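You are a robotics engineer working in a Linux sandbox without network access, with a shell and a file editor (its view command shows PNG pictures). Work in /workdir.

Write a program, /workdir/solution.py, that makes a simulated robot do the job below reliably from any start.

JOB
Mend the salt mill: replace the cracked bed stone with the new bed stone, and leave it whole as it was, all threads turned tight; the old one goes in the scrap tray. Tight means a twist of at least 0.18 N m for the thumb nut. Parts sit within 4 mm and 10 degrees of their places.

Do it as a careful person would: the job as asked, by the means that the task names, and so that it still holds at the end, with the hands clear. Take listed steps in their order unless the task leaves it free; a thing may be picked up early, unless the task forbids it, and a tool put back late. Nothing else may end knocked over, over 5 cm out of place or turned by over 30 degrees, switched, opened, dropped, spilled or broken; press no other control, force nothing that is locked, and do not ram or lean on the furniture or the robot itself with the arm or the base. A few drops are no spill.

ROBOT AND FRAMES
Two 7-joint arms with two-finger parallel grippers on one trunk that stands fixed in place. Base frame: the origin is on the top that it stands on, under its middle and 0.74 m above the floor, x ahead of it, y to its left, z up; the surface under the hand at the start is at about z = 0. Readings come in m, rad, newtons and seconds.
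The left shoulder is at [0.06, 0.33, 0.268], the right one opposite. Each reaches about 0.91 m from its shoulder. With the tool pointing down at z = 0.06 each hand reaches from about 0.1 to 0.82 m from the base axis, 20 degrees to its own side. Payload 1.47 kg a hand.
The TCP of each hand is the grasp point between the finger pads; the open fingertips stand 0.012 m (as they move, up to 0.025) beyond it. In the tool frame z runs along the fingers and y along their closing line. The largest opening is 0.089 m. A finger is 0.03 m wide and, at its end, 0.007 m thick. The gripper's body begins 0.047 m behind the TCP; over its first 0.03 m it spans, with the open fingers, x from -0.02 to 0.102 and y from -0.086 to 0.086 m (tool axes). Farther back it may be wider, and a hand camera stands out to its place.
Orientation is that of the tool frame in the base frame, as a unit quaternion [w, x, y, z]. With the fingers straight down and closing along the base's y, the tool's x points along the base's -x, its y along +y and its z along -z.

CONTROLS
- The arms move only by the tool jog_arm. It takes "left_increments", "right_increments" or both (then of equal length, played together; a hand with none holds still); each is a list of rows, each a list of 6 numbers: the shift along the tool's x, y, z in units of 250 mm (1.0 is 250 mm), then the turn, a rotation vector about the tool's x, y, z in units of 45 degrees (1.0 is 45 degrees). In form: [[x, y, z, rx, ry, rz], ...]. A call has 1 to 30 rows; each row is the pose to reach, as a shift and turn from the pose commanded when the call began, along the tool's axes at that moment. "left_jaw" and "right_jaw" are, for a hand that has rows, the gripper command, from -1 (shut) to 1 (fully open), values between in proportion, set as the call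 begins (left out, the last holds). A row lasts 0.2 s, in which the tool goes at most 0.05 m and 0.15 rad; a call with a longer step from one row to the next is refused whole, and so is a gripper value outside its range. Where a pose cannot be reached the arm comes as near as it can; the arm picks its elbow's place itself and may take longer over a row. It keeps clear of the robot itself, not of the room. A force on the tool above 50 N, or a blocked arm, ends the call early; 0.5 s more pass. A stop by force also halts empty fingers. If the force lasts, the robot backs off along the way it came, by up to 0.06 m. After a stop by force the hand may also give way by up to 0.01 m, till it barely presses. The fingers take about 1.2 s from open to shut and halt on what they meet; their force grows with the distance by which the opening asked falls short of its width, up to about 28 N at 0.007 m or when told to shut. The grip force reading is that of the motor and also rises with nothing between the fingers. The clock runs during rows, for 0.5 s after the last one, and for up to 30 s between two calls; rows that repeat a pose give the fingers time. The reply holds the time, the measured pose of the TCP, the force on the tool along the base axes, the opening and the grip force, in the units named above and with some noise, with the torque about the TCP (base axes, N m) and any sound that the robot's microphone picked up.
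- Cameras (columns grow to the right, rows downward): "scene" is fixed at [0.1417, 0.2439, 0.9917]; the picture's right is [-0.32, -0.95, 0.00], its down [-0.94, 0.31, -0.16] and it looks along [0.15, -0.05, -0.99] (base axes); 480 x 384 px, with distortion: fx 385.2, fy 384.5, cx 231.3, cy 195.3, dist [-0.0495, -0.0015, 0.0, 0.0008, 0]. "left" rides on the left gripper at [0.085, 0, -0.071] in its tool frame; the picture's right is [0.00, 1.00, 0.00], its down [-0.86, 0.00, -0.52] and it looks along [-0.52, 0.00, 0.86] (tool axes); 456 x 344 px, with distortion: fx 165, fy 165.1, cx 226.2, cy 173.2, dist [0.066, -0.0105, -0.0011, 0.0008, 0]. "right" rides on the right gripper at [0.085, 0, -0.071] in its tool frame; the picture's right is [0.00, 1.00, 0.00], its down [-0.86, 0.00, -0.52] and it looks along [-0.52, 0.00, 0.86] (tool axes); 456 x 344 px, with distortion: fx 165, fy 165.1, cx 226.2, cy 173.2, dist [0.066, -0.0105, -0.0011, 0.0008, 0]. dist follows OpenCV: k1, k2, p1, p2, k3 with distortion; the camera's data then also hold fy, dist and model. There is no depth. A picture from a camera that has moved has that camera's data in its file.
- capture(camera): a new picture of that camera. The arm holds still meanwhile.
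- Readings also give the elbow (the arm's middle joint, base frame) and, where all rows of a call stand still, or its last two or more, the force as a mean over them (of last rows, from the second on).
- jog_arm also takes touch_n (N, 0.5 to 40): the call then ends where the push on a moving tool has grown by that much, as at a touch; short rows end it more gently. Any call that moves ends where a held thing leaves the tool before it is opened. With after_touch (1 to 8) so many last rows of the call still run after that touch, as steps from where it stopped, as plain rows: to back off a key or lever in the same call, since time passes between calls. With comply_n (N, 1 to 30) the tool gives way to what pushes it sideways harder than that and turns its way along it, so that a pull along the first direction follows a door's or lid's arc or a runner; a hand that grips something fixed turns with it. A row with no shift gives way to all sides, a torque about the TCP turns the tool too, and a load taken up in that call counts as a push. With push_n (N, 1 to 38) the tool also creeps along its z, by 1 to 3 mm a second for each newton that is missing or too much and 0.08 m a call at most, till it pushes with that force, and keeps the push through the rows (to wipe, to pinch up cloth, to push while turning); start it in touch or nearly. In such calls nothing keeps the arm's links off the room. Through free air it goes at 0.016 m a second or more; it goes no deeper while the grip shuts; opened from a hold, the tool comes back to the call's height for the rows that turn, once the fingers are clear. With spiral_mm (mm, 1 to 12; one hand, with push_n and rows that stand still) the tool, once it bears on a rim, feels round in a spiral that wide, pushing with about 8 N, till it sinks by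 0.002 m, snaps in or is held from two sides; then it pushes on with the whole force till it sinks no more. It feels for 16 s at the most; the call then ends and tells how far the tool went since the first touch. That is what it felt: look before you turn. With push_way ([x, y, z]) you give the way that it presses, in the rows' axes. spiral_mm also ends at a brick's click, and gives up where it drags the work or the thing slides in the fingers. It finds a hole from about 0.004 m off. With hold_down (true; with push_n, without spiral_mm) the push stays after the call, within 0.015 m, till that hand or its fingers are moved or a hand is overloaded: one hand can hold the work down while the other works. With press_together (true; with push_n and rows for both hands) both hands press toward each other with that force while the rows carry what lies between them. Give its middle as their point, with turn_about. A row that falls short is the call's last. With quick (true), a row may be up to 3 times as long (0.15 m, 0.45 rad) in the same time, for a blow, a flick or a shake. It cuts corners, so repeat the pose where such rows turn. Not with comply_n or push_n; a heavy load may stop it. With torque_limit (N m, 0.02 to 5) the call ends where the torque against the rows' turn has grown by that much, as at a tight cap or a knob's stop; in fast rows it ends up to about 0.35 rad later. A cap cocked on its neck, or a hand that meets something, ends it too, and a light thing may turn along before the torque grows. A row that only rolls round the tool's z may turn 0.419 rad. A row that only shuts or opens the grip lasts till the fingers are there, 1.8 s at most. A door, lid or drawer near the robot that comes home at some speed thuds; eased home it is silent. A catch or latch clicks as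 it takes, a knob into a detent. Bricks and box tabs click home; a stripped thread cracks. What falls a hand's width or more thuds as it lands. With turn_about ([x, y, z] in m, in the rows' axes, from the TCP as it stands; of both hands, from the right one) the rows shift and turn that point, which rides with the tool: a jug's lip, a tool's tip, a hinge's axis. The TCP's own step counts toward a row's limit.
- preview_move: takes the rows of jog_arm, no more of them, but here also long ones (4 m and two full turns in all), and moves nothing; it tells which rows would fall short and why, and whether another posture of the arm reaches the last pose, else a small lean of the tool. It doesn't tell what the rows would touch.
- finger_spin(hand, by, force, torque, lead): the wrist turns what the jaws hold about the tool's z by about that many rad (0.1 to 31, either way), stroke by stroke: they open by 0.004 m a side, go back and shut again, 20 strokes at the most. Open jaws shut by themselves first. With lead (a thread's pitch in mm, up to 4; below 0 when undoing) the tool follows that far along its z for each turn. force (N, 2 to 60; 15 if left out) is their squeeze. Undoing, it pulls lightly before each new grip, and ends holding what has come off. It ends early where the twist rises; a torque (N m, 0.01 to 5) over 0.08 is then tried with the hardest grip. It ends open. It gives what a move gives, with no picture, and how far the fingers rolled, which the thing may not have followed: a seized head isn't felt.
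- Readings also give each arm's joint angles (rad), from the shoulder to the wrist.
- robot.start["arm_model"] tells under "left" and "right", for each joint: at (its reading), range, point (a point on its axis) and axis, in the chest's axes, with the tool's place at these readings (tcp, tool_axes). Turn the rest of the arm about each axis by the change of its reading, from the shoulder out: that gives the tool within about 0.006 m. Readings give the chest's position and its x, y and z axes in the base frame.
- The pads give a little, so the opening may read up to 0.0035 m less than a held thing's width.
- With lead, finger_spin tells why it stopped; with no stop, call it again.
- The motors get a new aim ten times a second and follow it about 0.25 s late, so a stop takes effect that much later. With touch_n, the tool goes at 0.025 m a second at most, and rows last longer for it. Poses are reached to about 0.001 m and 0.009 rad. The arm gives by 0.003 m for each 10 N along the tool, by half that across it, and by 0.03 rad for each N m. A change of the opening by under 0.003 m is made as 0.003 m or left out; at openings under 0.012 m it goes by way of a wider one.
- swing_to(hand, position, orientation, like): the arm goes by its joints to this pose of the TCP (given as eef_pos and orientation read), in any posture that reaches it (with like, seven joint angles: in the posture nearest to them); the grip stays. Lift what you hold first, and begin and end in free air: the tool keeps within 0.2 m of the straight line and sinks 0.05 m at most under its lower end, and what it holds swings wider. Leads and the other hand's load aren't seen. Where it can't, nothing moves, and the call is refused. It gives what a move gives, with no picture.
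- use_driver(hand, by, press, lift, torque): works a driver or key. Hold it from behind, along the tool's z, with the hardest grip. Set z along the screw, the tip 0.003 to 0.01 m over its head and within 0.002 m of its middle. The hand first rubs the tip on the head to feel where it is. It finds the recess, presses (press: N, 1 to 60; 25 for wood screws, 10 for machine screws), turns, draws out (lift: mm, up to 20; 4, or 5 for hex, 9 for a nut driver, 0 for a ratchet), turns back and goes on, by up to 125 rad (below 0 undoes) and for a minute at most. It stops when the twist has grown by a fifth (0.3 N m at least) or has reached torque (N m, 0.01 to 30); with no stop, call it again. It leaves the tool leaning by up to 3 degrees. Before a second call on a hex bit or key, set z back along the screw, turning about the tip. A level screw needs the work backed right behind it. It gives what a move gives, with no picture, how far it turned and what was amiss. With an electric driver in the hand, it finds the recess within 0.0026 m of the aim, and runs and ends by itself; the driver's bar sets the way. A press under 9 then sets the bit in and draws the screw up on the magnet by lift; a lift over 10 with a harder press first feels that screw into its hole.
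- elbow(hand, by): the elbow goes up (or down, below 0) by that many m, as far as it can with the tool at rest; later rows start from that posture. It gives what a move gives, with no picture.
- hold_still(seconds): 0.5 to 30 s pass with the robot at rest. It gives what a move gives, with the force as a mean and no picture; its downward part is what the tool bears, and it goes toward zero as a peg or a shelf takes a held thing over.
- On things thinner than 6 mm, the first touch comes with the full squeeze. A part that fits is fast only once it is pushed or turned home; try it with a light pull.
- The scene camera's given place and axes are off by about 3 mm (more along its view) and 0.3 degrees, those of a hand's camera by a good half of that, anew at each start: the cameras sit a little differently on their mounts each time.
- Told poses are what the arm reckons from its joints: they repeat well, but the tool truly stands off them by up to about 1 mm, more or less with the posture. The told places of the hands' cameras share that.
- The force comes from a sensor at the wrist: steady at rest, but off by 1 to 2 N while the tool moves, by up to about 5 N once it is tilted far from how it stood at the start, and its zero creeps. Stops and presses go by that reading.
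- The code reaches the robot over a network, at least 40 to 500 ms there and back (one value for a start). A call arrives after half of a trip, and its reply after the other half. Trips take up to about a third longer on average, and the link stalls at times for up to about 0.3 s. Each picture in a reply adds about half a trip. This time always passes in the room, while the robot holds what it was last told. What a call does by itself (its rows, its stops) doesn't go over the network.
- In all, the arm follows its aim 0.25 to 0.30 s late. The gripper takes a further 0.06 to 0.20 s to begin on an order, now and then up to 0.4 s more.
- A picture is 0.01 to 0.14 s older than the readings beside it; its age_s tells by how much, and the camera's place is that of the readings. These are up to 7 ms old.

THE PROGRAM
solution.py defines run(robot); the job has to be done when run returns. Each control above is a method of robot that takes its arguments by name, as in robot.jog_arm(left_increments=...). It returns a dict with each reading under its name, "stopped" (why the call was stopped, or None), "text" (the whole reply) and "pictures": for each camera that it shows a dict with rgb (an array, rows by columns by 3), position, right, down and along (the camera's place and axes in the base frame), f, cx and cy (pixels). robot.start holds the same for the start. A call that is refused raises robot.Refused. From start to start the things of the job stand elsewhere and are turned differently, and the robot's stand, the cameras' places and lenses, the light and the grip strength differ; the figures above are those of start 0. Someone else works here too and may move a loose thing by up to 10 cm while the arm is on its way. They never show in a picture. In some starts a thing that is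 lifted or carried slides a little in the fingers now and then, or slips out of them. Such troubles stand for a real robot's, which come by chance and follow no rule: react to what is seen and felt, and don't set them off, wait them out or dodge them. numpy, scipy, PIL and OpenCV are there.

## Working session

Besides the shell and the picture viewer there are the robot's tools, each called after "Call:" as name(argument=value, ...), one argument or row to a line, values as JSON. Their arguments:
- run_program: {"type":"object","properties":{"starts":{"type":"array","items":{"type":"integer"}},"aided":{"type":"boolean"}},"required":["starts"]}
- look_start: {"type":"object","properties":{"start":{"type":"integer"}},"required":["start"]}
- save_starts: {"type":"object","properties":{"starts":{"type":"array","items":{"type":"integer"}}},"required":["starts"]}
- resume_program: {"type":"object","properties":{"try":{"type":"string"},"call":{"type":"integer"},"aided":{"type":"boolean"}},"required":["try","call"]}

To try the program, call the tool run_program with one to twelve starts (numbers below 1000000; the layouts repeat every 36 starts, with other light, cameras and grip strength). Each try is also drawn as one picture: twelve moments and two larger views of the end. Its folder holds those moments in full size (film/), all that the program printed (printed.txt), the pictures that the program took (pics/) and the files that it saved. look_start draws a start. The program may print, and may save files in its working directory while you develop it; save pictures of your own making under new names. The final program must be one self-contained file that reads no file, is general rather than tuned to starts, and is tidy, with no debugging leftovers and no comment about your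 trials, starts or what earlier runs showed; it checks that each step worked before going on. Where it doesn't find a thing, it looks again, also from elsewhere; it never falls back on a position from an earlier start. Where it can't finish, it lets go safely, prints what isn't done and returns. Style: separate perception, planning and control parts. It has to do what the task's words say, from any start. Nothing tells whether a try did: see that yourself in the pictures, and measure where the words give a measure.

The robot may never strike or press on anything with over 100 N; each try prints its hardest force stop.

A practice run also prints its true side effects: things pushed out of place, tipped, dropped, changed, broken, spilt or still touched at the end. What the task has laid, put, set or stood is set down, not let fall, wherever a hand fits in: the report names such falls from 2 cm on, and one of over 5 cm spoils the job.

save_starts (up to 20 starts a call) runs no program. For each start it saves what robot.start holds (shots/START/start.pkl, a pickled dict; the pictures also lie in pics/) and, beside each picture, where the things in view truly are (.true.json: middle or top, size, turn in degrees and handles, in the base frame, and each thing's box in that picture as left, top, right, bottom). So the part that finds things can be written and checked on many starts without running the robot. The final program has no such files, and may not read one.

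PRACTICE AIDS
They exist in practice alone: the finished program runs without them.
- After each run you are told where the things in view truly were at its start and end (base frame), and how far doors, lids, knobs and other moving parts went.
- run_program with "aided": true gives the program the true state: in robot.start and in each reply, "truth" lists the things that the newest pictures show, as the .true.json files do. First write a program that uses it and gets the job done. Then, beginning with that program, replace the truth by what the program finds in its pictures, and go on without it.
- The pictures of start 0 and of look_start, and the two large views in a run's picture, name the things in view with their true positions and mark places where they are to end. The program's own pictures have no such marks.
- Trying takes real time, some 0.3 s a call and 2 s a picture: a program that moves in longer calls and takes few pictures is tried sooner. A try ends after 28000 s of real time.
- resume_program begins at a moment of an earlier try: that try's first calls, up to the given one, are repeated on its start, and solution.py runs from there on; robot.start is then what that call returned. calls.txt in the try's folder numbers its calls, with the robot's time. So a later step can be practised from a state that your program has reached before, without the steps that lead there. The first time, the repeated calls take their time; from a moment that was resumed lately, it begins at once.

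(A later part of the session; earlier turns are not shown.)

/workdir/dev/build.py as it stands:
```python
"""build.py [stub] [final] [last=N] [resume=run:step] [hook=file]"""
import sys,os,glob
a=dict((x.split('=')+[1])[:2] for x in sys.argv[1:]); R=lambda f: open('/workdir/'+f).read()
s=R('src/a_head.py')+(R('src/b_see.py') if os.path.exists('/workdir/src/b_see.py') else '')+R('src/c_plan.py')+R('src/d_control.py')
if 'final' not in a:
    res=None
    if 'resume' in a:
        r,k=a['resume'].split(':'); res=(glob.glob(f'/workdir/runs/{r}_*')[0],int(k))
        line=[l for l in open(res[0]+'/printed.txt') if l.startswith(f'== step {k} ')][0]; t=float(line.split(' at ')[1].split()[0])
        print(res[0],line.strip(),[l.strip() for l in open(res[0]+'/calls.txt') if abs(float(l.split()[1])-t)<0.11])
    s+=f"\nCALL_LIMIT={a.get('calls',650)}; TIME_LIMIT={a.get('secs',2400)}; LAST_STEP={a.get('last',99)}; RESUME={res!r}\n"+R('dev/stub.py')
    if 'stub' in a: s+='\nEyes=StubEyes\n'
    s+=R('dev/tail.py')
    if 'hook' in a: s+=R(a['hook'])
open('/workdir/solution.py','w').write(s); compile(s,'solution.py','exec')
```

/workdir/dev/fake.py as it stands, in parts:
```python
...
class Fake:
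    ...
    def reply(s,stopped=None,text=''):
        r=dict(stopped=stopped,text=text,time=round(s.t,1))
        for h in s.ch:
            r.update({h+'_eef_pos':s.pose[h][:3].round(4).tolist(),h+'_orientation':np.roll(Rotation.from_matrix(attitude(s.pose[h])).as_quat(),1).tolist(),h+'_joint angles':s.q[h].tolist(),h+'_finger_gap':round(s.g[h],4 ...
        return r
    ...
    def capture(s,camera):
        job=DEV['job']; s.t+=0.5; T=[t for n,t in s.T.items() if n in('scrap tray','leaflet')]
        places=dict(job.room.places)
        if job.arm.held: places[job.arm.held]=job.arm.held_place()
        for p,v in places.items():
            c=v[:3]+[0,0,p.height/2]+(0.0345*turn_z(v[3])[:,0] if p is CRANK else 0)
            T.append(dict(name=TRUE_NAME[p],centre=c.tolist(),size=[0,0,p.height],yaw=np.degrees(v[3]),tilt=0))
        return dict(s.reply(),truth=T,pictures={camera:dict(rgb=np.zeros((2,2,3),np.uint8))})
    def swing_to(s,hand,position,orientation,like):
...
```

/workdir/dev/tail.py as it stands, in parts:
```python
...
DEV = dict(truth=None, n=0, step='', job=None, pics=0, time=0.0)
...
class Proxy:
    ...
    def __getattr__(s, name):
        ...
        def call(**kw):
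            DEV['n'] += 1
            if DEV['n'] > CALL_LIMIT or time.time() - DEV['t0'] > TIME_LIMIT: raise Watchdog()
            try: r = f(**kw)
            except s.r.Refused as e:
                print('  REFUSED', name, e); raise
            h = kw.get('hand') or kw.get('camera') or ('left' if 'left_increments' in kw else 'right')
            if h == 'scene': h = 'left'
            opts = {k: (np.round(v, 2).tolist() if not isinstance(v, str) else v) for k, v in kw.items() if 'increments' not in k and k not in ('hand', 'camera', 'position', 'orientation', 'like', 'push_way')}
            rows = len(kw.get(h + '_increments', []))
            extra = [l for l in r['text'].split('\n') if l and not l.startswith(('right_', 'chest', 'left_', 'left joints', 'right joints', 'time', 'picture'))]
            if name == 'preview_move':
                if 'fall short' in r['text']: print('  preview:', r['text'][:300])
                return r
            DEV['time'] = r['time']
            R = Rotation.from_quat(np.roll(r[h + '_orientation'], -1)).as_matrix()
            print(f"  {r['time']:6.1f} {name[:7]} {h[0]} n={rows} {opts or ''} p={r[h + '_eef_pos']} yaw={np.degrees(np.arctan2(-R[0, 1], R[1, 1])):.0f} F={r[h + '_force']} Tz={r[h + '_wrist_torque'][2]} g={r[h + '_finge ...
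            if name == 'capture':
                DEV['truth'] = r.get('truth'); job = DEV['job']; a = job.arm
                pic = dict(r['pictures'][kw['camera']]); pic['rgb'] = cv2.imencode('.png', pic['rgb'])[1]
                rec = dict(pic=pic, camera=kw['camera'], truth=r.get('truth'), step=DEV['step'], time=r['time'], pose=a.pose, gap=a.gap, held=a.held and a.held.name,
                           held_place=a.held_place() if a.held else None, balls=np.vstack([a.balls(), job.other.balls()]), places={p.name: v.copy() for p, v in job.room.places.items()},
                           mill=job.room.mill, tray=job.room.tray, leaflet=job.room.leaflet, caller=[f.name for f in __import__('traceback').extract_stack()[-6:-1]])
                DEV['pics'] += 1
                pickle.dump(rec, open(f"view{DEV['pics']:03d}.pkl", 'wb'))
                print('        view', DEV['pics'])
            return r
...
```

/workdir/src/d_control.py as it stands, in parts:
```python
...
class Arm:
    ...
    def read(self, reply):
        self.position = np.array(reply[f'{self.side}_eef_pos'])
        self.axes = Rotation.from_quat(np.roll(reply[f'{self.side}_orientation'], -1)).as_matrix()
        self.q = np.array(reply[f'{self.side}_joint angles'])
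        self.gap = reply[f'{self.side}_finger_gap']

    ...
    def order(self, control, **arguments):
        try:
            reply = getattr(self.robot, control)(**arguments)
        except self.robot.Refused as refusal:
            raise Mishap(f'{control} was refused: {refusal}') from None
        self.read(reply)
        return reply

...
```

Call:
run_program(
  starts=[26,23],
  aided=true,
)

```text
start 26: the program crashed; ended at 11 s after 6 calls; force stops 0; side effects: none; picture: runs/021_start26/film.png
truly, at the start (base frame, m): new bed stone middle [0.247, 0.179, 0.01], turned -155.0 degrees; runner stone middle [0.24, 0.35, 0.056], turned -90.0 degrees; wooden hopper middle [0.24, 0.35, 0.057], turned -90.0 degrees; mill crank middle [0.24, 0.315, 0.106], turned -90.0 degrees; thumb nut middle [0.24, 0.35, 0.108], turned -90.0 degrees; scrap top [0.226, 0.024, 0.004], turned -91.0 degrees; leaflet middle [0.531, 0.086, 0.133], turned -89.0 degrees; scrap tray middle [0.226, 0.024, 0.01], turned -91.0 degrees
truly, at the end (base frame, m): new bed stone middle [0.247, 0.179, 0.01], turned -155.0 degrees; runner stone middle [0.24, 0.35, 0.056], turned -90.0 degrees; wooden hopper middle [0.24, 0.35, 0.057], turned -90.0 degrees; mill crank middle [0.24, 0.315, 0.106], turned -90.0 degrees; thumb nut middle [0.24, 0.35, 0.108], turned -90.0 degrees; scrap top [0.226, 0.024, 0.004], turned -91.0 degrees; scrap tray middle [0.226, 0.024, 0.01], turned -91.0 degrees; leaflet middle [0.531, 0.086, 0.133], turned -89.0 degrees; salt crock middle [0.52, 0.62, 0.059], turned -90.0 degrees
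== step 0 find the things at 0.0 s, real 0 s, cpu 0 s, calls 0
== step 1 measure the mill at 0.0 s, real 0 s, cpu 0 s, calls 0
     3.9 jog_arm l n=5  p=[0.2111, 0.7222, 0.3999] yaw=-20 F=[0.0, 0.2, 0.1] Tz=0.0 g=0.0889 q=[-1.3, -0.2, 0.1, 1.7, 0.0, 1.6, 1.6]
     7.4 swing_t l n=0  p=[0.212, 0.7212, 0.4003] yaw=-20 F=[-0.3, -0.2, 0.0] Tz=0.0 g=0.0889 q=[0.3, -0.6, -1.1, 1.7, -0.5, 1.7, 2.0]
    10.6 jog_arm r n=9 {'right_jaw': 1.0} p=[0.2399, 0.3503, 0.1674] yaw=-60 F=[-0.1, -0.4, 0.1] Tz=0.0 g=0.0889 q=[1.3, 1.0, 0.1, 0.6, -0.1, 1.5, -0.7]
Traceback (most recent call last):
  File "solution.py", line 1124, in run
    if not job.attempt(step):
           ~~~~~~~~~~~^^^^^^
  File "solution.py", line 649, in attempt
    step()
    ~~~~^^
  File "solution.py", line 778, in get_ready
    views = [self.look()]
             ~~~~~~~~~^^
  File "solution.py", line 729, in look
    return self.view(side, self.arm.order('capture', camera=side)['pictures'][side])
                           ~~~~~~~~~~~~~~^^^^^^^^^^^^^^^^^^^^^^^^
  File "solution.py", line 505, in order
    reply = getattr(self.robot, control)(**arguments)
  File "solution.py", line 1085, in call
    DEV['time'] = r['time']
                  ~^^^^^^^^
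KeyError: 'time'

start 23: the program crashed; ended at 9 s after 5 calls; force stops 0; side effects: none; picture: runs/021_start23/film.png
truly, at the start (base frame, m): new bed stone middle [0.319, -0.06, 0.01], turned 61.0 degrees; runner stone middle [0.134, 0.064, 0.056], turned -45.0 degrees; wooden hopper middle [0.134, 0.064, 0.057], turned -45.0 degrees; mill crank middle [0.159, 0.039, 0.106], turned -45.0 degrees; thumb nut middle [0.134, 0.064, 0.108], turned -45.0 degrees; scrap top [0.271, -0.187, 0.004], turned -40.0 degrees; leaflet middle [0.5, 0.037, 0.133], turned -51.0 degrees; scrap tray middle [0.271, -0.187, 0.01], turned -40.0 degrees
truly, at the end (base frame, m): new bed stone middle [0.319, -0.06, 0.01], turned 61.0 degrees; runner stone middle [0.134, 0.064, 0.056], turned -45.0 degrees; wooden hopper middle [0.134, 0.064, 0.057], turned -45.0 degrees; mill crank middle [0.159, 0.039, 0.106], turned -45.0 degrees; thumb nut middle [0.134, 0.064, 0.108], turned -45.0 degrees; scrap top [0.271, -0.187, 0.004], turned -40.0 degrees; scrap tray middle [0.271, -0.187, 0.01], turned -40.0 degrees; leaflet middle [0.5, 0.037, 0.133], turned -51.0 degrees; salt crock middle [0.142, 0.453, 0.059], turned -45.0 degrees
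== step 0 find the things at 0.0 s, real 0 s, cpu 0 s, calls 0
== step 1 measure the mill at 0.0 s, real 0 s, cpu 0 s, calls 0
     5.8 jog_arm r n=18  p=[0.2281, -0.7142, 0.3995] yaw=-100 F=[0.4, 0.3, 0.1] Tz=0.0 g=0.0889 q=[0.2, -0.4, -1.0, 1.7, -0.4, 1.7, -2.2]
     8.7 jog_arm l n=8 {'left_jaw': 1.0} p=[0.1343, 0.0643, 0.1665] yaw=60 F=[0.1, 0.2, 0.4] Tz=0.0 g=0.0889 q=[1.1, -0.6, 0.2, 2.8, 0.1, 1.0, -0.9]
Traceback (most recent call last):
  File "solution.py", line 1124, in run
    if not job.attempt(step):
           ~~~~~~~~~~~^^^^^^
  File "solution.py", line 649, in attempt
    step()
    ~~~~^^
  File "solution.py", line 778, in get_ready
    views = [self.look()]
             ~~~~~~~~~^^
  File "solution.py", line 729, in look
    return self.view(side, self.arm.order('capture', camera=side)['pictures'][side])
                           ~~~~~~~~~~~~~~^^^^^^^^^^^^^^^^^^^^^^^^
  File "solution.py", line 505, in order
    reply = getattr(self.robot, control)(**arguments)
  File "solution.py", line 1085, in call
    DEV['time'] = r['time']
                  ~^^^^^^^^
KeyError: 'time'
```

```bash
cd /workdir; python3 - <<'EOF'
p='/workdir/src/d_control.py'; s=open(p).read()
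s=s.replace("self.arm.order('capture', camera=side)['pictures'][side]","self.robot.capture(camera=side)['pictures'][side]")
open(p,'w').write(s)
p='/workdir/dev/tail.py'; s=open(p).read()
old=s[s.index("            DEV['time'] = r['time']"):s.index("            if name == 'capture':")]
new="            if name != 'capture':\n"+''.join('    '+l+'\n' for l in old.splitlines())
s=s.replace(old,new).replace("time=r['time'], pose","time=DEV['time'], pose")
open(p,'w').write(s)
p='/workdir/dev/fake.py'; s=open(p).read()
s=s.replace("return dict(s.reply(),truth=T,","return dict(text='',stopped=None,truth=T,")
open(p,'w').write(s)
EOF
python3 dev/build.py stub; python3 dev/fake.py 26 23 | cut -c1-200
```

```text
26 right least gap 0.008 swings 2 cpu 9 ['DONE at 498.0 s, real 9 s, cpu 9 s, calls 258']
23 left least gap 0.003 swings 2 cpu 9 ['DONE at 495.4 s, real 9 s, cpu 18 s, calls 257']
```

Call:
run_program(
  starts=[26,23],
  aided=true,
)

```text
start 26: the program crashed; ended at 166 s after 96 calls; force stops 0; side effects: none; picture: runs/022_start26/film.png
truly, at the start (base frame, m): new bed stone middle [0.247, 0.179, 0.01], turned -155.0 degrees; runner stone middle [0.24, 0.35, 0.056], turned -90.0 degrees; wooden hopper middle [0.24, 0.35, 0.057], turned -90.0 degrees; mill crank middle [0.24, 0.315, 0.106], turned -90.0 degrees; thumb nut middle [0.24, 0.35, 0.108], turned -90.0 degrees; scrap top [0.226, 0.024, 0.004], turned -91.0 degrees; leaflet middle [0.531, 0.086, 0.133], turned -89.0 degrees; scrap tray middle [0.226, 0.024, 0.01], turned -91.0 degrees
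truly, at the end (base frame, m): new bed stone middle [0.247, 0.179, 0.01], turned -155.0 degrees; runner stone middle [0.239, 0.35, 0.056], turned -90.0 degrees; wooden hopper middle [0.36, 0.049, 0.031], turned -84.0 degrees; mill crank middle [0.307, -0.162, 0.018], turned -152.0 degrees; thumb nut middle [0.351, 0.199, 0.008], turned -46.0 degrees; cracked bed stone middle [0.24, 0.349, 0.036], turned -90.0 degrees; scrap top [0.226, 0.024, 0.004], turned -91.0 degrees; scrap tray middle [0.226, 0.024, 0.01], turned -91.0 degrees; leaflet middle [0.531, 0.086, 0.133], turned -89.0 degrees; salt crock middle [0.52, 0.62, 0.059], turned -90.0 degrees
ne, as far along as the tool got stopped in row 16 (right hand): the force on the tool changed by as much as was asked; the commanded pose now lies on the row's line, as far along as the tool got
   151.6 jog_arm r n=1 {'right_jaw': 1.0} p=[0.3599, 0.0497, 0.0481] yaw=-135 F=[-0.3, 0.1, -0.2] Tz=0.0 g=0.0889 q=[0.9, 0.3, -0.0, 2.2, 0.0, 0.6, 0.1]
   152.8 jog_arm r n=3  p=[0.3599, 0.0495, 0.1769] yaw=-135 F=[-0.4, -0.2, -0.2] Tz=0.0 g=0.0886 q=[0.9, 0.1, -0.0, 2.1, 0.0, 1.0, 0.1]
== step 5 take the runner stone off at 152.8 s, real 160 s, cpu 4 s, calls 89
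   156.2 jog_arm r n=9 {'right_jaw': 0.62} p=[0.2405, 0.3505, 0.167] yaw=-180 F=[-0.3, -0.1, -0.4] Tz=0.0 g=0.0717 q=[1.3, 1.0, 0.0, 0.6, -0.0, 1.5, 1.3]
   157.2 jog_arm r n=1  p=[0.2402, 0.3499, 0.1404] yaw=-180 F=[0.0, -0.4, -0.6] Tz=0.01 g=0.0717 q=[1.3, 1.0, 0.0, 0.7, -0.0, 1.4, 1.3]
   160.6 jog_arm r n=14 {'touch_n': 5.0} p=[0.2404, 0.35, 0.0729] yaw=-180 F=[-0.5, -0.7, 0.0] Tz=0.01 g=0.0717 q=[1.3, 1.1, 0.0, 0.9, -0.0, 1.2, 1.3]
   162.6 jog_arm r n=1 {'right_jaw': -1.0} p=[0.2404, 0.35, 0.0733] yaw=-180 F=[-0.4, -0.5, 0.3] Tz=0.01 g=0.0553 q=[1.3, 1.0, 0.0, 0.9, -0.0, 1.2, 1.3]
   164.5 jog_arm r n=8  p=[0.2399, 0.3499, 0.1439] yaw=-180 F=[-0.3, 0.0, -0.3] Tz=0.0 g=0.0123 q=[1.3, 1.0, 0.0, 0.8, -0.0, 1.4, 1.3] stopped in row 7 (right hand): the held thing left the tool; the commanded pose is now the measured one stopped in row 7 (right hand): the held thing left the tool; the commanded pose is now the measured one
Mishap: the runner stone left the fingers.
   165.8 jog_arm r n=3  p=[0.2395, 0.3494, 0.166] yaw=-180 F=[-0.5, -0.1, 0.0] Tz=0.0 g=0.0 q=[1.3, 1.0, 0.0, 0.7, -0.0, 1.4, 1.3]
Traceback (most recent call last):
  File "solution.py", line 1125, in run
    if not job.attempt(step):
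           ~~~~~~~~~~~^^^^^^
  File "solution.py", line 649, in attempt
    step()
    ~~~~^^
  File "solution.py", line 794, in move
    self.take(part)
    ~~~~~~~~~^^^^^^
  File "solution.py", line 805, in take
    target = self.close_in(part)
  File "solution.py", line 821, in close_in
    place = room.places[part]
            ~~~~~~~~~~~^^^^^^
KeyError: Part(name='runner stone', radius=0.0275, height=0.02, seat=0.046, width=0.055, opening=0.072, grip_up=0.027, grip_ahead=0.0, tilt=0.0, fits=4)

start 23: the program ran to its end; ended at 538 s after 314 calls; force stops 0; side effects: none; picture: runs/022_start23/film.png
truly, at the start (base frame, m): new bed stone middle [0.319, -0.06, 0.01], turned 61.0 degrees; runner stone middle [0.134, 0.064, 0.056], turned -45.0 degrees; wooden hopper middle [0.134, 0.064, 0.057], turned -45.0 degrees; mill crank middle [0.159, 0.039, 0.106], turned -45.0 degrees; thumb nut middle [0.134, 0.064, 0.108], turned -45.0 degrees; scrap top [0.271, -0.187, 0.004], turned -40.0 degrees; leaflet middle [0.5, 0.037, 0.133], turned -51.0 degrees; scrap tray middle [0.271, -0.187, 0.01], turned -40.0 degrees
truly, at the end (base frame, m): runner stone middle [0.134, 0.064, 0.056], turned -45.0 degrees; wooden hopper middle [0.134, 0.062, 0.057], turned -45.0 degrees; mill crank middle [0.159, 0.039, 0.105], turned -45.0 degrees; thumb nut middle [0.134, 0.064, 0.107], turned -40.0 degrees; cracked bed stone middle [0.271, -0.188, 0.014], turned -70.0 degrees; scrap top [0.271, -0.187, 0.004], turned -40.0 degrees; scrap tray middle [0.271, -0.187, 0.01], turned -40.0 degrees; leaflet middle [0.5, 0.037, 0.133], turned -51.0 degrees
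e is now the measured one
screw 6.2 1
   514.9 jog_arm l n=1 {'left_jaw': -0.16} p=[0.1344, 0.0643, 0.1265] yaw=-99 F=[0.0, 0.0, 0.2] Tz=0.0 g=0.0371 q=[0.4, -0.9, 0.9, 2.8, 0.8, 1.1, 2.1]
   515.9 jog_arm l n=1  p=[0.1344, 0.0643, 0.1265] yaw=-99 F=[0.0, 0.0, 0.1] Tz=0.0 g=0.0371 q=[0.4, -0.9, 0.9, 2.8, 0.8, 1.1, 2.1]
   516.9 jog_arm l n=1  p=[0.1343, 0.0645, 0.1278] yaw=-99 F=[0.1, 0.1, 0.2] Tz=-0.01 g=0.0371 q=[0.4, -0.9, 0.9, 2.8, 0.8, 1.1, 2.1]
   518.5 jog_arm l n=1 {'left_jaw': -1.0} p=[0.1343, 0.0645, 0.1278] yaw=-99 F=[-0.3, 0.1, 0.3] Tz=0.01 g=0.0273 q=[0.4, -0.9, 0.9, 2.8, 0.8, 1.1, 2.1]
   525.4 jog_arm l n=28 {'torque_limit': 0.28} p=[0.1345, 0.064, 0.127] yaw=159 F=[-0.1, 0.1, 0.6] Tz=0.01 g=0.0273 q=[0.7, -0.6, 0.6, 2.8, 0.5, 0.9, 0.6] stopped in row 19 (left hand): the torque grew by the amount asked; the commanded pose is now the measured one stopped in row 19 (left hand): the torque grew by the amount asked; the commanded pose is now the measured one
screw 6.48 2
   526.8 jog_arm l n=1 {'left_jaw': -0.16} p=[0.1345, 0.064, 0.127] yaw=159 F=[-0.1, 0.0, 0.3] Tz=0.0 g=0.0374 q=[0.7, -0.6, 0.6, 2.8, 0.5, 0.9, 0.6]
   527.8 jog_arm l n=1  p=[0.1345, 0.0639, 0.127] yaw=159 F=[0.0, -0.1, 0.2] Tz=0.0 g=0.0374 q=[0.7, -0.6, 0.6, 2.8, 0.5, 0.9, 0.6]
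   528.8 jog_arm l n=1  p=[0.1345, 0.0639, 0.127] yaw=159 F=[0.0, 0.0, 0.3] Tz=0.0 g=0.0374 q=[0.7, -0.6, 0.6, 2.8, 0.5, 0.9, 0.6]
   530.4 jog_arm l n=1 {'left_jaw': -1.0} p=[0.1345, 0.0639, 0.127] yaw=159 F=[0.0, 0.1, 0.3] Tz=0.0 g=0.0273 q=[0.7, -0.6, 0.6, 2.8, 0.5, 0.9, 0.6]
   531.6 jog_arm l n=28 {'torque_limit': 0.28} p=[0.1341, 0.0641, 0.127] yaw=155 F=[-1.4, 0.8, 0.7] Tz=-0.12 g=0.0269 q=[0.7, -0.6, 0.6, 2.8, 0.4, 0.9, 0.5] stopped in row 3 (left hand): the torque grew by the amount asked; the commanded pose is now the measured one stopped in row 3 (left hand): the torque grew by the amount asked; the commanded pose is now the measured one
screw 6.5 3
   533.0 jog_arm l n=1 {'left_jaw': 0.04} p=[0.1341, 0.0641, 0.127] yaw=155 F=[0.3, 0.1, 0.3] Tz=0.0 g=0.0464 q=[0.7, -0.6, 0.6, 2.8, 0.4, 0.9, 0.5]
   534.0 jog_arm l n=1  p=[0.1348, 0.0641, 0.1673] yaw=155 F=[0.1, -0.4, 0.3] Tz=0.0 g=0.0464 q=[0.7, -0.7, 0.6, 2.8, 0.4, 1.1, 0.5]
        view 32
== step 12 take the hand clear at 534.0 s, real 618 s, cpu 12 s, calls 312
   537.9 jog_arm l n=11  p=[0.1414, 0.041, 0.3] yaw=95 F=[0.2, -0.1, 0.4] Tz=0.0 g=0.0464 q=[0.9, -0.6, 0.3, 2.4, 0.2, 1.4, -0.4]
DONE at 537.9 s, real 621 s, cpu 13 s, calls 314
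```

View /workdir/runs/022_start23/film.png

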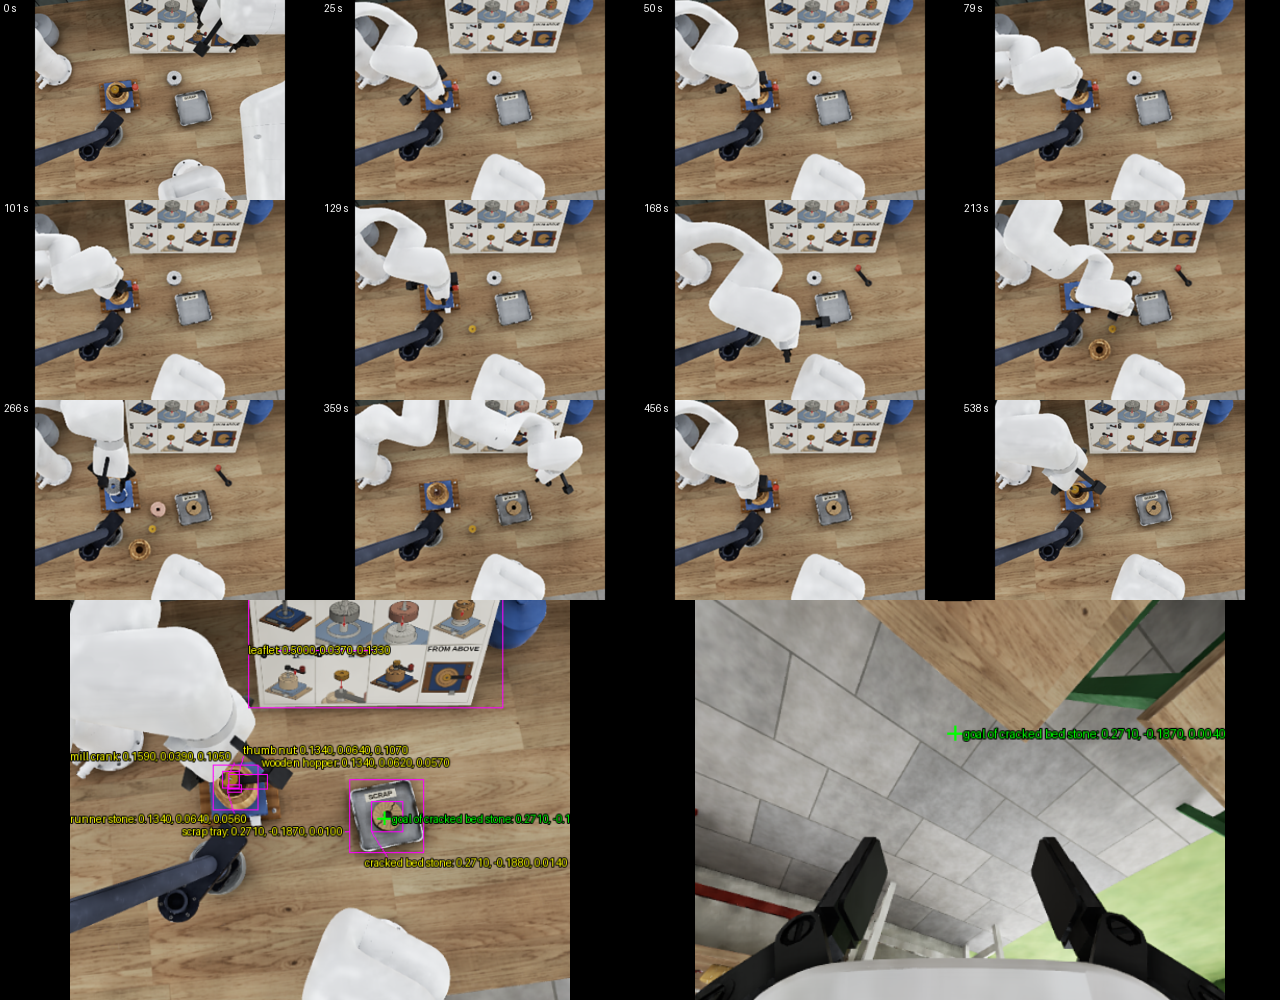

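```bash
cd /workdir; sed -i "s/, \*(\[r\['stopped'\]\] if r\['stopped'\] else \[\]), \*(extra if name != 'capture' else \[\]))/, *[l.split('; the commanded')[0].replace('stopped in ', '')[:200] for l in extra])/" dev/tail.py; cat > dev/log.sh <<'EOF'
# log.sh run [from-step] [to-step]: compact log
awk -v a="${2:-0}" -v b="${3:-99}" '/^== step/{k=$3} k>=a && k<=b' runs/$1*/printed.txt | sed -E "s/; the commanded[^s]*.*//; s/ q=\[[^]]*\]//; s/'(left|right)_jaw'/jaw/; s/jog_arm //; s/'name': //; s/'size': \[[^]]*\], //; s/, 'foot_top_z.*//; s/stopped in //; s/the force on the tool changed by as much as was asked/TOUCH/" | cut -c1-230
EOF
bash dev/log.sh 022_start23 6 10; grep "== step" runs/022_start23/printed.txt
```

```text
== step 6 scrap the cracked bed stone at 215.6 s, real 220 s, cpu 6 s, calls 120
   217.9 l n=5 {jaw: 0.62} p=[0.184, -0.0851, 0.3602] yaw=-165 F=[0.0, -0.3, -0.2] Tz=0.0 g=0.0722
   222.7 swing_t l n=0  p=[0.1388, 0.0664, 0.3595] yaw=30 F=[0.1, 0.0, 0.1] Tz=-0.01 g=0.0722
   225.2 l n=5  p=[0.1385, 0.066, 0.1753] yaw=30 F=[-0.2, 0.0, -0.1] Tz=0.0 g=0.0722
   226.2 l n=1  p=[0.1382, 0.066, 0.1414] yaw=30 F=[-0.2, -0.3, 0.0] Tz=-0.01 g=0.0722
   230.4 l n=17 {'touch_n': 5.0} p=[0.1381, 0.0666, 0.0604] yaw=30 F=[0.2, -0.2, 0.2] Tz=-0.02 g=0.0722
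   232.5 l n=1 {jaw: -1.0} p=[0.1383, 0.0666, 0.0606] yaw=30 F=[0.1, -0.3, 0.4] Tz=-0.02 g=0.0558
   235.3 l n=10  p=[0.1376, 0.0671, 0.1741] yaw=30 F=[-0.1, 0.0, -1.3] Tz=-0.01 g=0.0558
   239.0 l n=11  p=[0.276, -0.1862, 0.1743] yaw=5 F=[0.0, -0.1, -1.1] Tz=-0.02 g=0.0558
        view 10
   240.7 l n=2  p=[0.276, -0.1864, 0.1043] yaw=5 F=[-0.1, 0.0, -1.1] Tz=0.0 g=0.0558
   244.8 l n=15 {'touch_n': 3.0} p=[0.2762, -0.1873, 0.0382] yaw=5 F=[0.2, 0.4, 0.1] Tz=-0.01 g=0.0558 row 15 (left hand): TOUCH
   246.2 l n=1 {jaw: 0.62} p=[0.2758, -0.187, 0.0381] yaw=5 F=[0.0, 0.1, 0.1] Tz=0.0 g=0.0722
   247.7 l n=4  p=[0.2762, -0.1865, 0.1734] yaw=5 F=[-0.3, 0.1, -0.6] Tz=-0.01 g=0.0722
        view 11
   true {'cracked bed stone', 'centre': [0.271, -0.188, 0.014], 'yaw': -70.0, 'tilt': 0
== step 7 fit the new bed stone at 247.7 s, real 247 s, cpu 7 s, calls 136
   251.5 l n=10 {jaw: 0.62} p=[0.3209, -0.0554, 0.1742] yaw=76 F=[0.1, -0.2, 0.1] Tz=-0.01 g=0.0722
        view 12
   true {'new bed stone', 'centre': [0.319, -0.06, 0.01], 'yaw': 61.0, 'tilt': 0
   253.2 l n=2  p=[0.3202, -0.0547, 0.1034] yaw=76 F=[0.2, -0.1, 0.2] Tz=-0.02 g=0.0722
   255.6 l n=8 {'touch_n': 5.0} p=[0.3204, -0.0557, 0.0643] yaw=76 F=[0.2, -0.1, 0.2] Tz=-0.02 g=0.0722
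        view 13
   true {'new bed stone', 'centre': [0.319, -0.06, 0.01], 'yaw': 61.0, 'tilt': 0
   257.0 l n=1  p=[0.3203, -0.0557, 0.0646] yaw=76 F=[0.3, -0.2, 0.2] Tz=-0.03 g=0.0722
   259.9 l n=7 {'touch_n': 5.0} p=[0.3199, -0.0542, 0.0341] yaw=76 F=[0.2, 0.0, 0.3] Tz=-0.02 g=0.0722
   262.0 l n=1 {jaw: -1.0} p=[0.3201, -0.0543, 0.0343] yaw=76 F=[-0.1, 0.1, 0.5] Tz=0.0 g=0.0554
   263.8 l n=5  p=[0.3201, -0.0541, 0.174] yaw=76 F=[0.0, -0.2, -1.0] Tz=-0.01 g=0.0554
   266.5 l n=6  p=[0.1392, 0.0673, 0.1735] yaw=30 F=[0.2, -0.1, -1.0] Tz=-0.02 g=0.0554
        view 14
   true {'new bed stone', 'centre': [0.134, 0.064, 0.15], 'yaw': 15.0, 'tilt': 0
   held: seen - reckoned (mm, deg) [-0.4  0.1  0.8] -0.2
   267.9 l n=1  p=[0.1387, 0.0672, 0.158] yaw=30 F=[0.0, -0.1, -1.2] Tz=-0.02 g=0.0554
   273.1 l n=21 {'touch_n': 4.0} p=[0.1388, 0.0666, 0.0606] yaw=30 F=[0.2, 0.4, 0.7] Tz=0.0 g=0.0554 row 21 (left hand): TOUCH
   274.4 l n=1 {jaw: 0.62} p=[0.1388, 0.0666, 0.0605] yaw=30 F=[-0.2, -0.1, 0.2] Tz=0.0 g=0.0722
   276.2 l n=5  p=[0.1386, 0.0679, 0.1742] yaw=30 F=[0.0, -0.2, 0.1] Tz=-0.02 g=0.0722
        view 15
== step 8 fit the runner stone at 276.2 s, real 276 s, cpu 7 s, calls 154
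   280.2 l n=7 {jaw: 0.62} p=[0.1846, -0.0848, 0.1669] yaw=-0 F=[-0.2, -0.1, 0.1] Tz=0.0 g=0.0722
        view 16
   true {'runner stone', 'centre': [0.184, -0.087, 0.01], 'yaw': -45.0, 'tilt': 0
   281.8 l n=2  p=[0.1844, -0.0869, 0.0977] yaw=-0 F=[0.2, -0.2, 0.3] Tz=0.0 g=0.0722
   285.1 l n=9 {'touch_n': 5.0} p=[0.1841, -0.0881, 0.0575] yaw=-0 F=[-0.2, -0.1, 0.3] Tz=0.0 g=0.0722
        view 17
   true {'runner stone', 'centre': [0.184, -0.087, 0.01], 'yaw': -45.0, 'tilt': 0
   286.5 l n=1  p=[0.1841, -0.0879, 0.0574] yaw=-0 F=[0.0, -0.1, 0.4] Tz=0.0 g=0.0722
   288.7 l n=7 {'touch_n': 5.0} p=[0.1841, -0.0869, 0.0275] yaw=-0 F=[0.0, -0.2, 0.2] Tz=0.01 g=0.0722
   290.8 l n=1 {jaw: -1.0} p=[0.1841, -0.0869, 0.0272] yaw=0 F=[-0.2, 0.2, 0.4] Tz=0.01 g=0.0562
   292.5 l n=5  p=[0.1836, -0.0869, 0.1674] yaw=-0 F=[-0.1, -0.2, -1.3] Tz=0.0 g=0.0562
   294.6 l n=4  p=[0.1334, 0.0636, 0.1663] yaw=-0 F=[-0.3, -0.3, -1.0] Tz=0.0 g=0.0562
        view 18
   true {'runner stone', 'centre': [0.134, 0.063, 0.149], 'yaw': -45.0, 'tilt': 0
   held: seen - reckoned (mm, deg) [ 0.7 -0.5 -0.1] 0.0
   295.9 l n=1  p=[0.1341, 0.0645, 0.1517] yaw=-0 F=[-0.2, 0.0, -1.1] Tz=0.0 g=0.0562
   300.3 l n=17 {'touch_n': 4.0} p=[0.1344, 0.064, 0.0731] yaw=0 F=[-0.4, 0.0, 0.7] Tz=0.01 g=0.0562 row 17 (left hand): TOUCH
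   301.7 l n=1 {jaw: 0.62} p=[0.1344, 0.064, 0.073] yaw=-0 F=[0.0, -0.3, 0.3] Tz=0.0 g=0.0725
   303.3 l n=4  p=[0.1342, 0.0643, 0.1674] yaw=-0 F=[-0.1, -0.4, 0.2] Tz=0.0 g=0.0725
        view 19
== step 9 fit the hopper at 303.3 s, real 307 s, cpu 8 s, calls 172
  preview: left hand would fall short: row 12, 13, 14, 15, 16, 17 (row 12: the arm would meet the other arm; short by 0.007 m and 0.052 rad; another posture of the arm reaches the last pose)
  preview: left hand would fall short: row 14, 15, 16, 17 (row 14: the arm would meet the other arm; short by 0.011 m and 0.017 rad; another posture of the arm reaches the last pose)
  preview: left hand would fall short: row 15, 16, 17 (row 15: the arm would meet the other arm; short by 0.02 m and 0.0 rad; another posture of the arm reaches the last pose)
  preview: left hand would fall short: row 15, 16, 17 (row 15: the arm would meet the other arm; short by 0.02 m and 0.0 rad; another posture of the arm reaches the last pose)
  preview: left hand would fall short: row 14, 15, 16 (row 14: the arm would meet the other arm; short by 0.023 m and 0.017 rad; another posture of the arm reaches the last pose)
  preview: left hand would fall short: row 14, 15, 16, 17 (row 14: the arm would meet the other arm; short by 0.011 m and 0.017 rad; another posture of the arm reaches the last pose)
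   310.1 l n=11  p=[0.0848, -0.119, 0.3003] yaw=-60 F=[-0.1, -0.1, 0.1] Tz=0.0 g=0.0725
  preview: left hand would fall short: row 10, 11, 12, 13, 14, 15, 16, 17 (row 10: the arm would meet the other arm; short by 0.018 m and 0.262 rad; another posture of the arm reaches the last pose)
  preview: left hand would fall short: row 10, 11, 12, 13, 14, 15, 16, 17 (row 10: the arm would meet the other arm; short by 0.019 m and 0.279 rad; another posture of the arm reaches the last pose)
  preview: left hand would fall short: row 9, 10, 11, 12, 13, 14, 15, 16, 17 (row 9: the arm would meet the other arm; short by 0.002 m and 0.105 rad; another posture of the arm reaches the last pose)
  preview: left hand would fall short: row 9, 10, 11, 12, 13, 14, 15, 16, 17 (row 9: the arm would meet the other arm; short by 0.002 m and 0.122 rad; another posture of the arm reaches the last pose)
  preview: left hand would fall short: row 9, 10, 11, 12, 13, 14, 15, 16, 17 (row 9: the arm would meet the other arm; short by 0.005 m and 0.105 rad; another posture of the arm reaches the last pose)
  preview: left hand would fall short: row 9, 10, 11, 12, 13, 14, 15, 16, 17 (row 9: the arm would meet the other arm; short by 0.006 m and 0.122 rad; another posture of the arm reaches the last pose)
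   314.9 l n=8  p=[0.2714, -0.0672, 0.3004] yaw=-0 F=[0.3, -0.3, 0.5] Tz=0.0 g=0.0725
   319.8 l n=18 {jaw: 1.0} p=[0.0245, -0.1257, 0.1761] yaw=135 F=[0.1, 0.2, 0.2] Tz=0.0 g=0.0889
        view 20
   true {'wooden hopper', 'centre': [0.024, -0.127, 0.031], 'yaw': -105.0, 'tilt': 0
   321.4 l n=2  p=[0.0243, -0.1268, 0.1177] yaw=135 F=[-0.1, -0.3, 0.2] Tz=0.0 g=0.0889
   324.5 l n=8 {'touch_n': 5.0} p=[0.0239, -0.1278, 0.0782] yaw=135 F=[-0.2, 0.0, 0.2] Tz=0.0 g=0.0889
        view 21
   true {'wooden hopper', 'centre': [0.024, -0.127, 0.031], 'yaw': -105.0, 'tilt': 0
   325.9 l n=1  p=[0.024, -0.1278, 0.0782] yaw=135 F=[0.0, -0.2, 0.1] Tz=0.0 g=0.0889
   327.9 l n=6 {'touch_n': 5.0} p=[0.0235, -0.1266, 0.0487] yaw=135 F=[0.0, -0.2, 0.0] Tz=0.0 g=0.0889
   329.9 l n=1 {jaw: -1.0} p=[0.0236, -0.1267, 0.0489] yaw=135 F=[-0.2, -0.2, 0.5] Tz=0.0 g=0.0768
   331.7 l n=5  p=[0.0236, -0.1267, 0.176] yaw=135 F=[-0.1, -0.3, -0.5] Tz=0.0 g=0.0768
   334.7 l n=8  p=[0.135, 0.064, 0.1753] yaw=-165 F=[-0.1, -0.4, 0.0] Tz=0.0 g=0.0768
        view 22
   true {'wooden hopper', 'centre': [0.135, 0.064, 0.157], 'yaw': -45.0, 'tilt': 0
   held: seen - reckoned (mm, deg) [ 0.5  0.1 -0.4] 0.2
   336.1 l n=1  p=[0.1345, 0.0636, 0.1719] yaw=-165 F=[-0.1, -0.3, -0.4] Tz=0.0 g=0.0768
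   341.3 l n=21 {'touch_n': 4.0} p=[0.1339, 0.0626, 0.0748] yaw=-165 F=[0.4, -0.1, 0.5] Tz=-0.01 g=0.0768 row 21 (left hand): TOUCH
   342.6 l n=1 {jaw: 1.0} p=[0.1339, 0.0627, 0.0747] yaw=-165 F=[-0.2, -0.1, 0.2] Tz=0.0 g=0.0889
   344.5 l n=5  p=[0.1342, 0.0634, 0.1763] yaw=-165 F=[0.1, -0.4, 0.0] Tz=0.0 g=0.0889
        view 23
== step 10 fit the crank at 344.5 s, real 359 s, cpu 10 s, calls 206
   350.0 l n=20 {jaw: -0.19} p=[0.4444, -0.2069, 0.1695] yaw=75 F=[0.1, -0.5, 1.0] Tz=0.0 g=0.0363
        view 24
   true {'mill crank', 'centre': [0.444, -0.204, 0.018], 'yaw': 75.0, 'tilt': 0
   351.7 l n=2  p=[0.443, -0.2071, 0.0943] yaw=75 F=[0.2, 0.1, -0.2] Tz=0.0 g=0.0363
   354.1 l n=8 {'touch_n': 5.0} p=[0.4426, -0.207, 0.0579] yaw=75 F=[-0.1, -0.3, 0.4] Tz=0.0 g=0.0363
        view 25
   true {'mill crank', 'centre': [0.444, -0.204, 0.018], 'yaw': 75.0, 'tilt': 0
   355.5 l n=1  p=[0.4425, -0.2069, 0.0574] yaw=75 F=[0.0, -0.2, -0.1] Tz=0.0 g=0.0363
   357.7 l n=7 {'touch_n': 5.0} p=[0.4432, -0.207, 0.0275] yaw=75 F=[0.2, -0.2, 0.2] Tz=0.0 g=0.0363
   359.3 l n=1 {jaw: -1.0} p=[0.4433, -0.207, 0.0276] yaw=75 F=[0.0, 0.0, 0.4] Tz=0.0 g=0.014
   361.1 l n=5  p=[0.4433, -0.2066, 0.1663] yaw=75 F=[0.0, -0.2, -1.1] Tz=0.0 g=0.014
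   365.4 l n=16  p=[0.1565, 0.0425, 0.1664] yaw=-45 F=[0.2, -0.3, -0.9] Tz=0.0 g=0.014
        view 26
   true {'mill crank', 'centre': [0.16, 0.039, 0.157], 'yaw': -45.0, 'tilt': 1
   held: seen - reckoned (mm, deg) [ 1.6 -0.1  0.8] 0.1
   366.8 l n=1  p=[0.1565, 0.0426, 0.1507] yaw=-45 F=[-0.1, 0.0, -0.5] Tz=0.0 g=0.014
   369.0 l n=8 {'touch_n': 4.0} p=[0.1561, 0.0425, 0.1248] yaw=-45 F=[-0.2, -0.3, -1.0] Tz=0.0 g=0.014 row 7 (left hand): TOUCH
   387.4 l n=2 {'push_n': 6.0, 'spiral_mm': 4} p=[0.1571, 0.0421, 0.1141] yaw=-44 F=[-3.0, 6.2, 4.9] Tz=-0.71 g=0.0144 the left tool went since the first touch: [0.0008, 0.0001, -0.0016]
   389.4 l n=1 {jaw: -0.19} p=[0.1571, 0.0421, 0.1142] yaw=-44 F=[0.0, 0.1, 0.3] Tz=0.0 g=0.0363
   390.8 l n=3  p=[0.1577, 0.0411, 0.1656] yaw=-42 F=[-0.1, -0.2, 0.3] Tz=0.0 g=0.0363
        view 27
== step 0 find the things at 0.0 s, real 0 s, cpu 0 s, calls 0
== step 1 measure the mill at 0.0 s, real 0 s, cpu 0 s, calls 0
== step 2 take the thumb nut off at 19.1 s, real 16 s, cpu 2 s, calls 14
== step 3 take the crank off at 121.3 s, real 126 s, cpu 3 s, calls 63
== step 4 take the hopper off at 148.2 s, real 151 s, cpu 3 s, calls 76
== step 5 take the runner stone off at 187.8 s, real 194 s, cpu 5 s, calls 105
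== step 6 scrap the cracked bed stone at 215.6 s, real 220 s, cpu 6 s, calls 120
== step 7 fit the new bed stone at 247.7 s, real 247 s, cpu 7 s, calls 136
== step 8 fit the runner stone at 276.2 s, real 276 s, cpu 7 s, calls 154
== step 9 fit the hopper at 303.3 s, real 307 s, cpu 8 s, calls 172
== step 10 fit the crank at 344.5 s, real 359 s, cpu 10 s, calls 206
== step 11 screw the thumb nut tight at 390.8 s, real 417 s, cpu 10 s, calls 225
== step 12 take the hand clear at 534.0 s, real 618 s, cpu 12 s, calls 312
```

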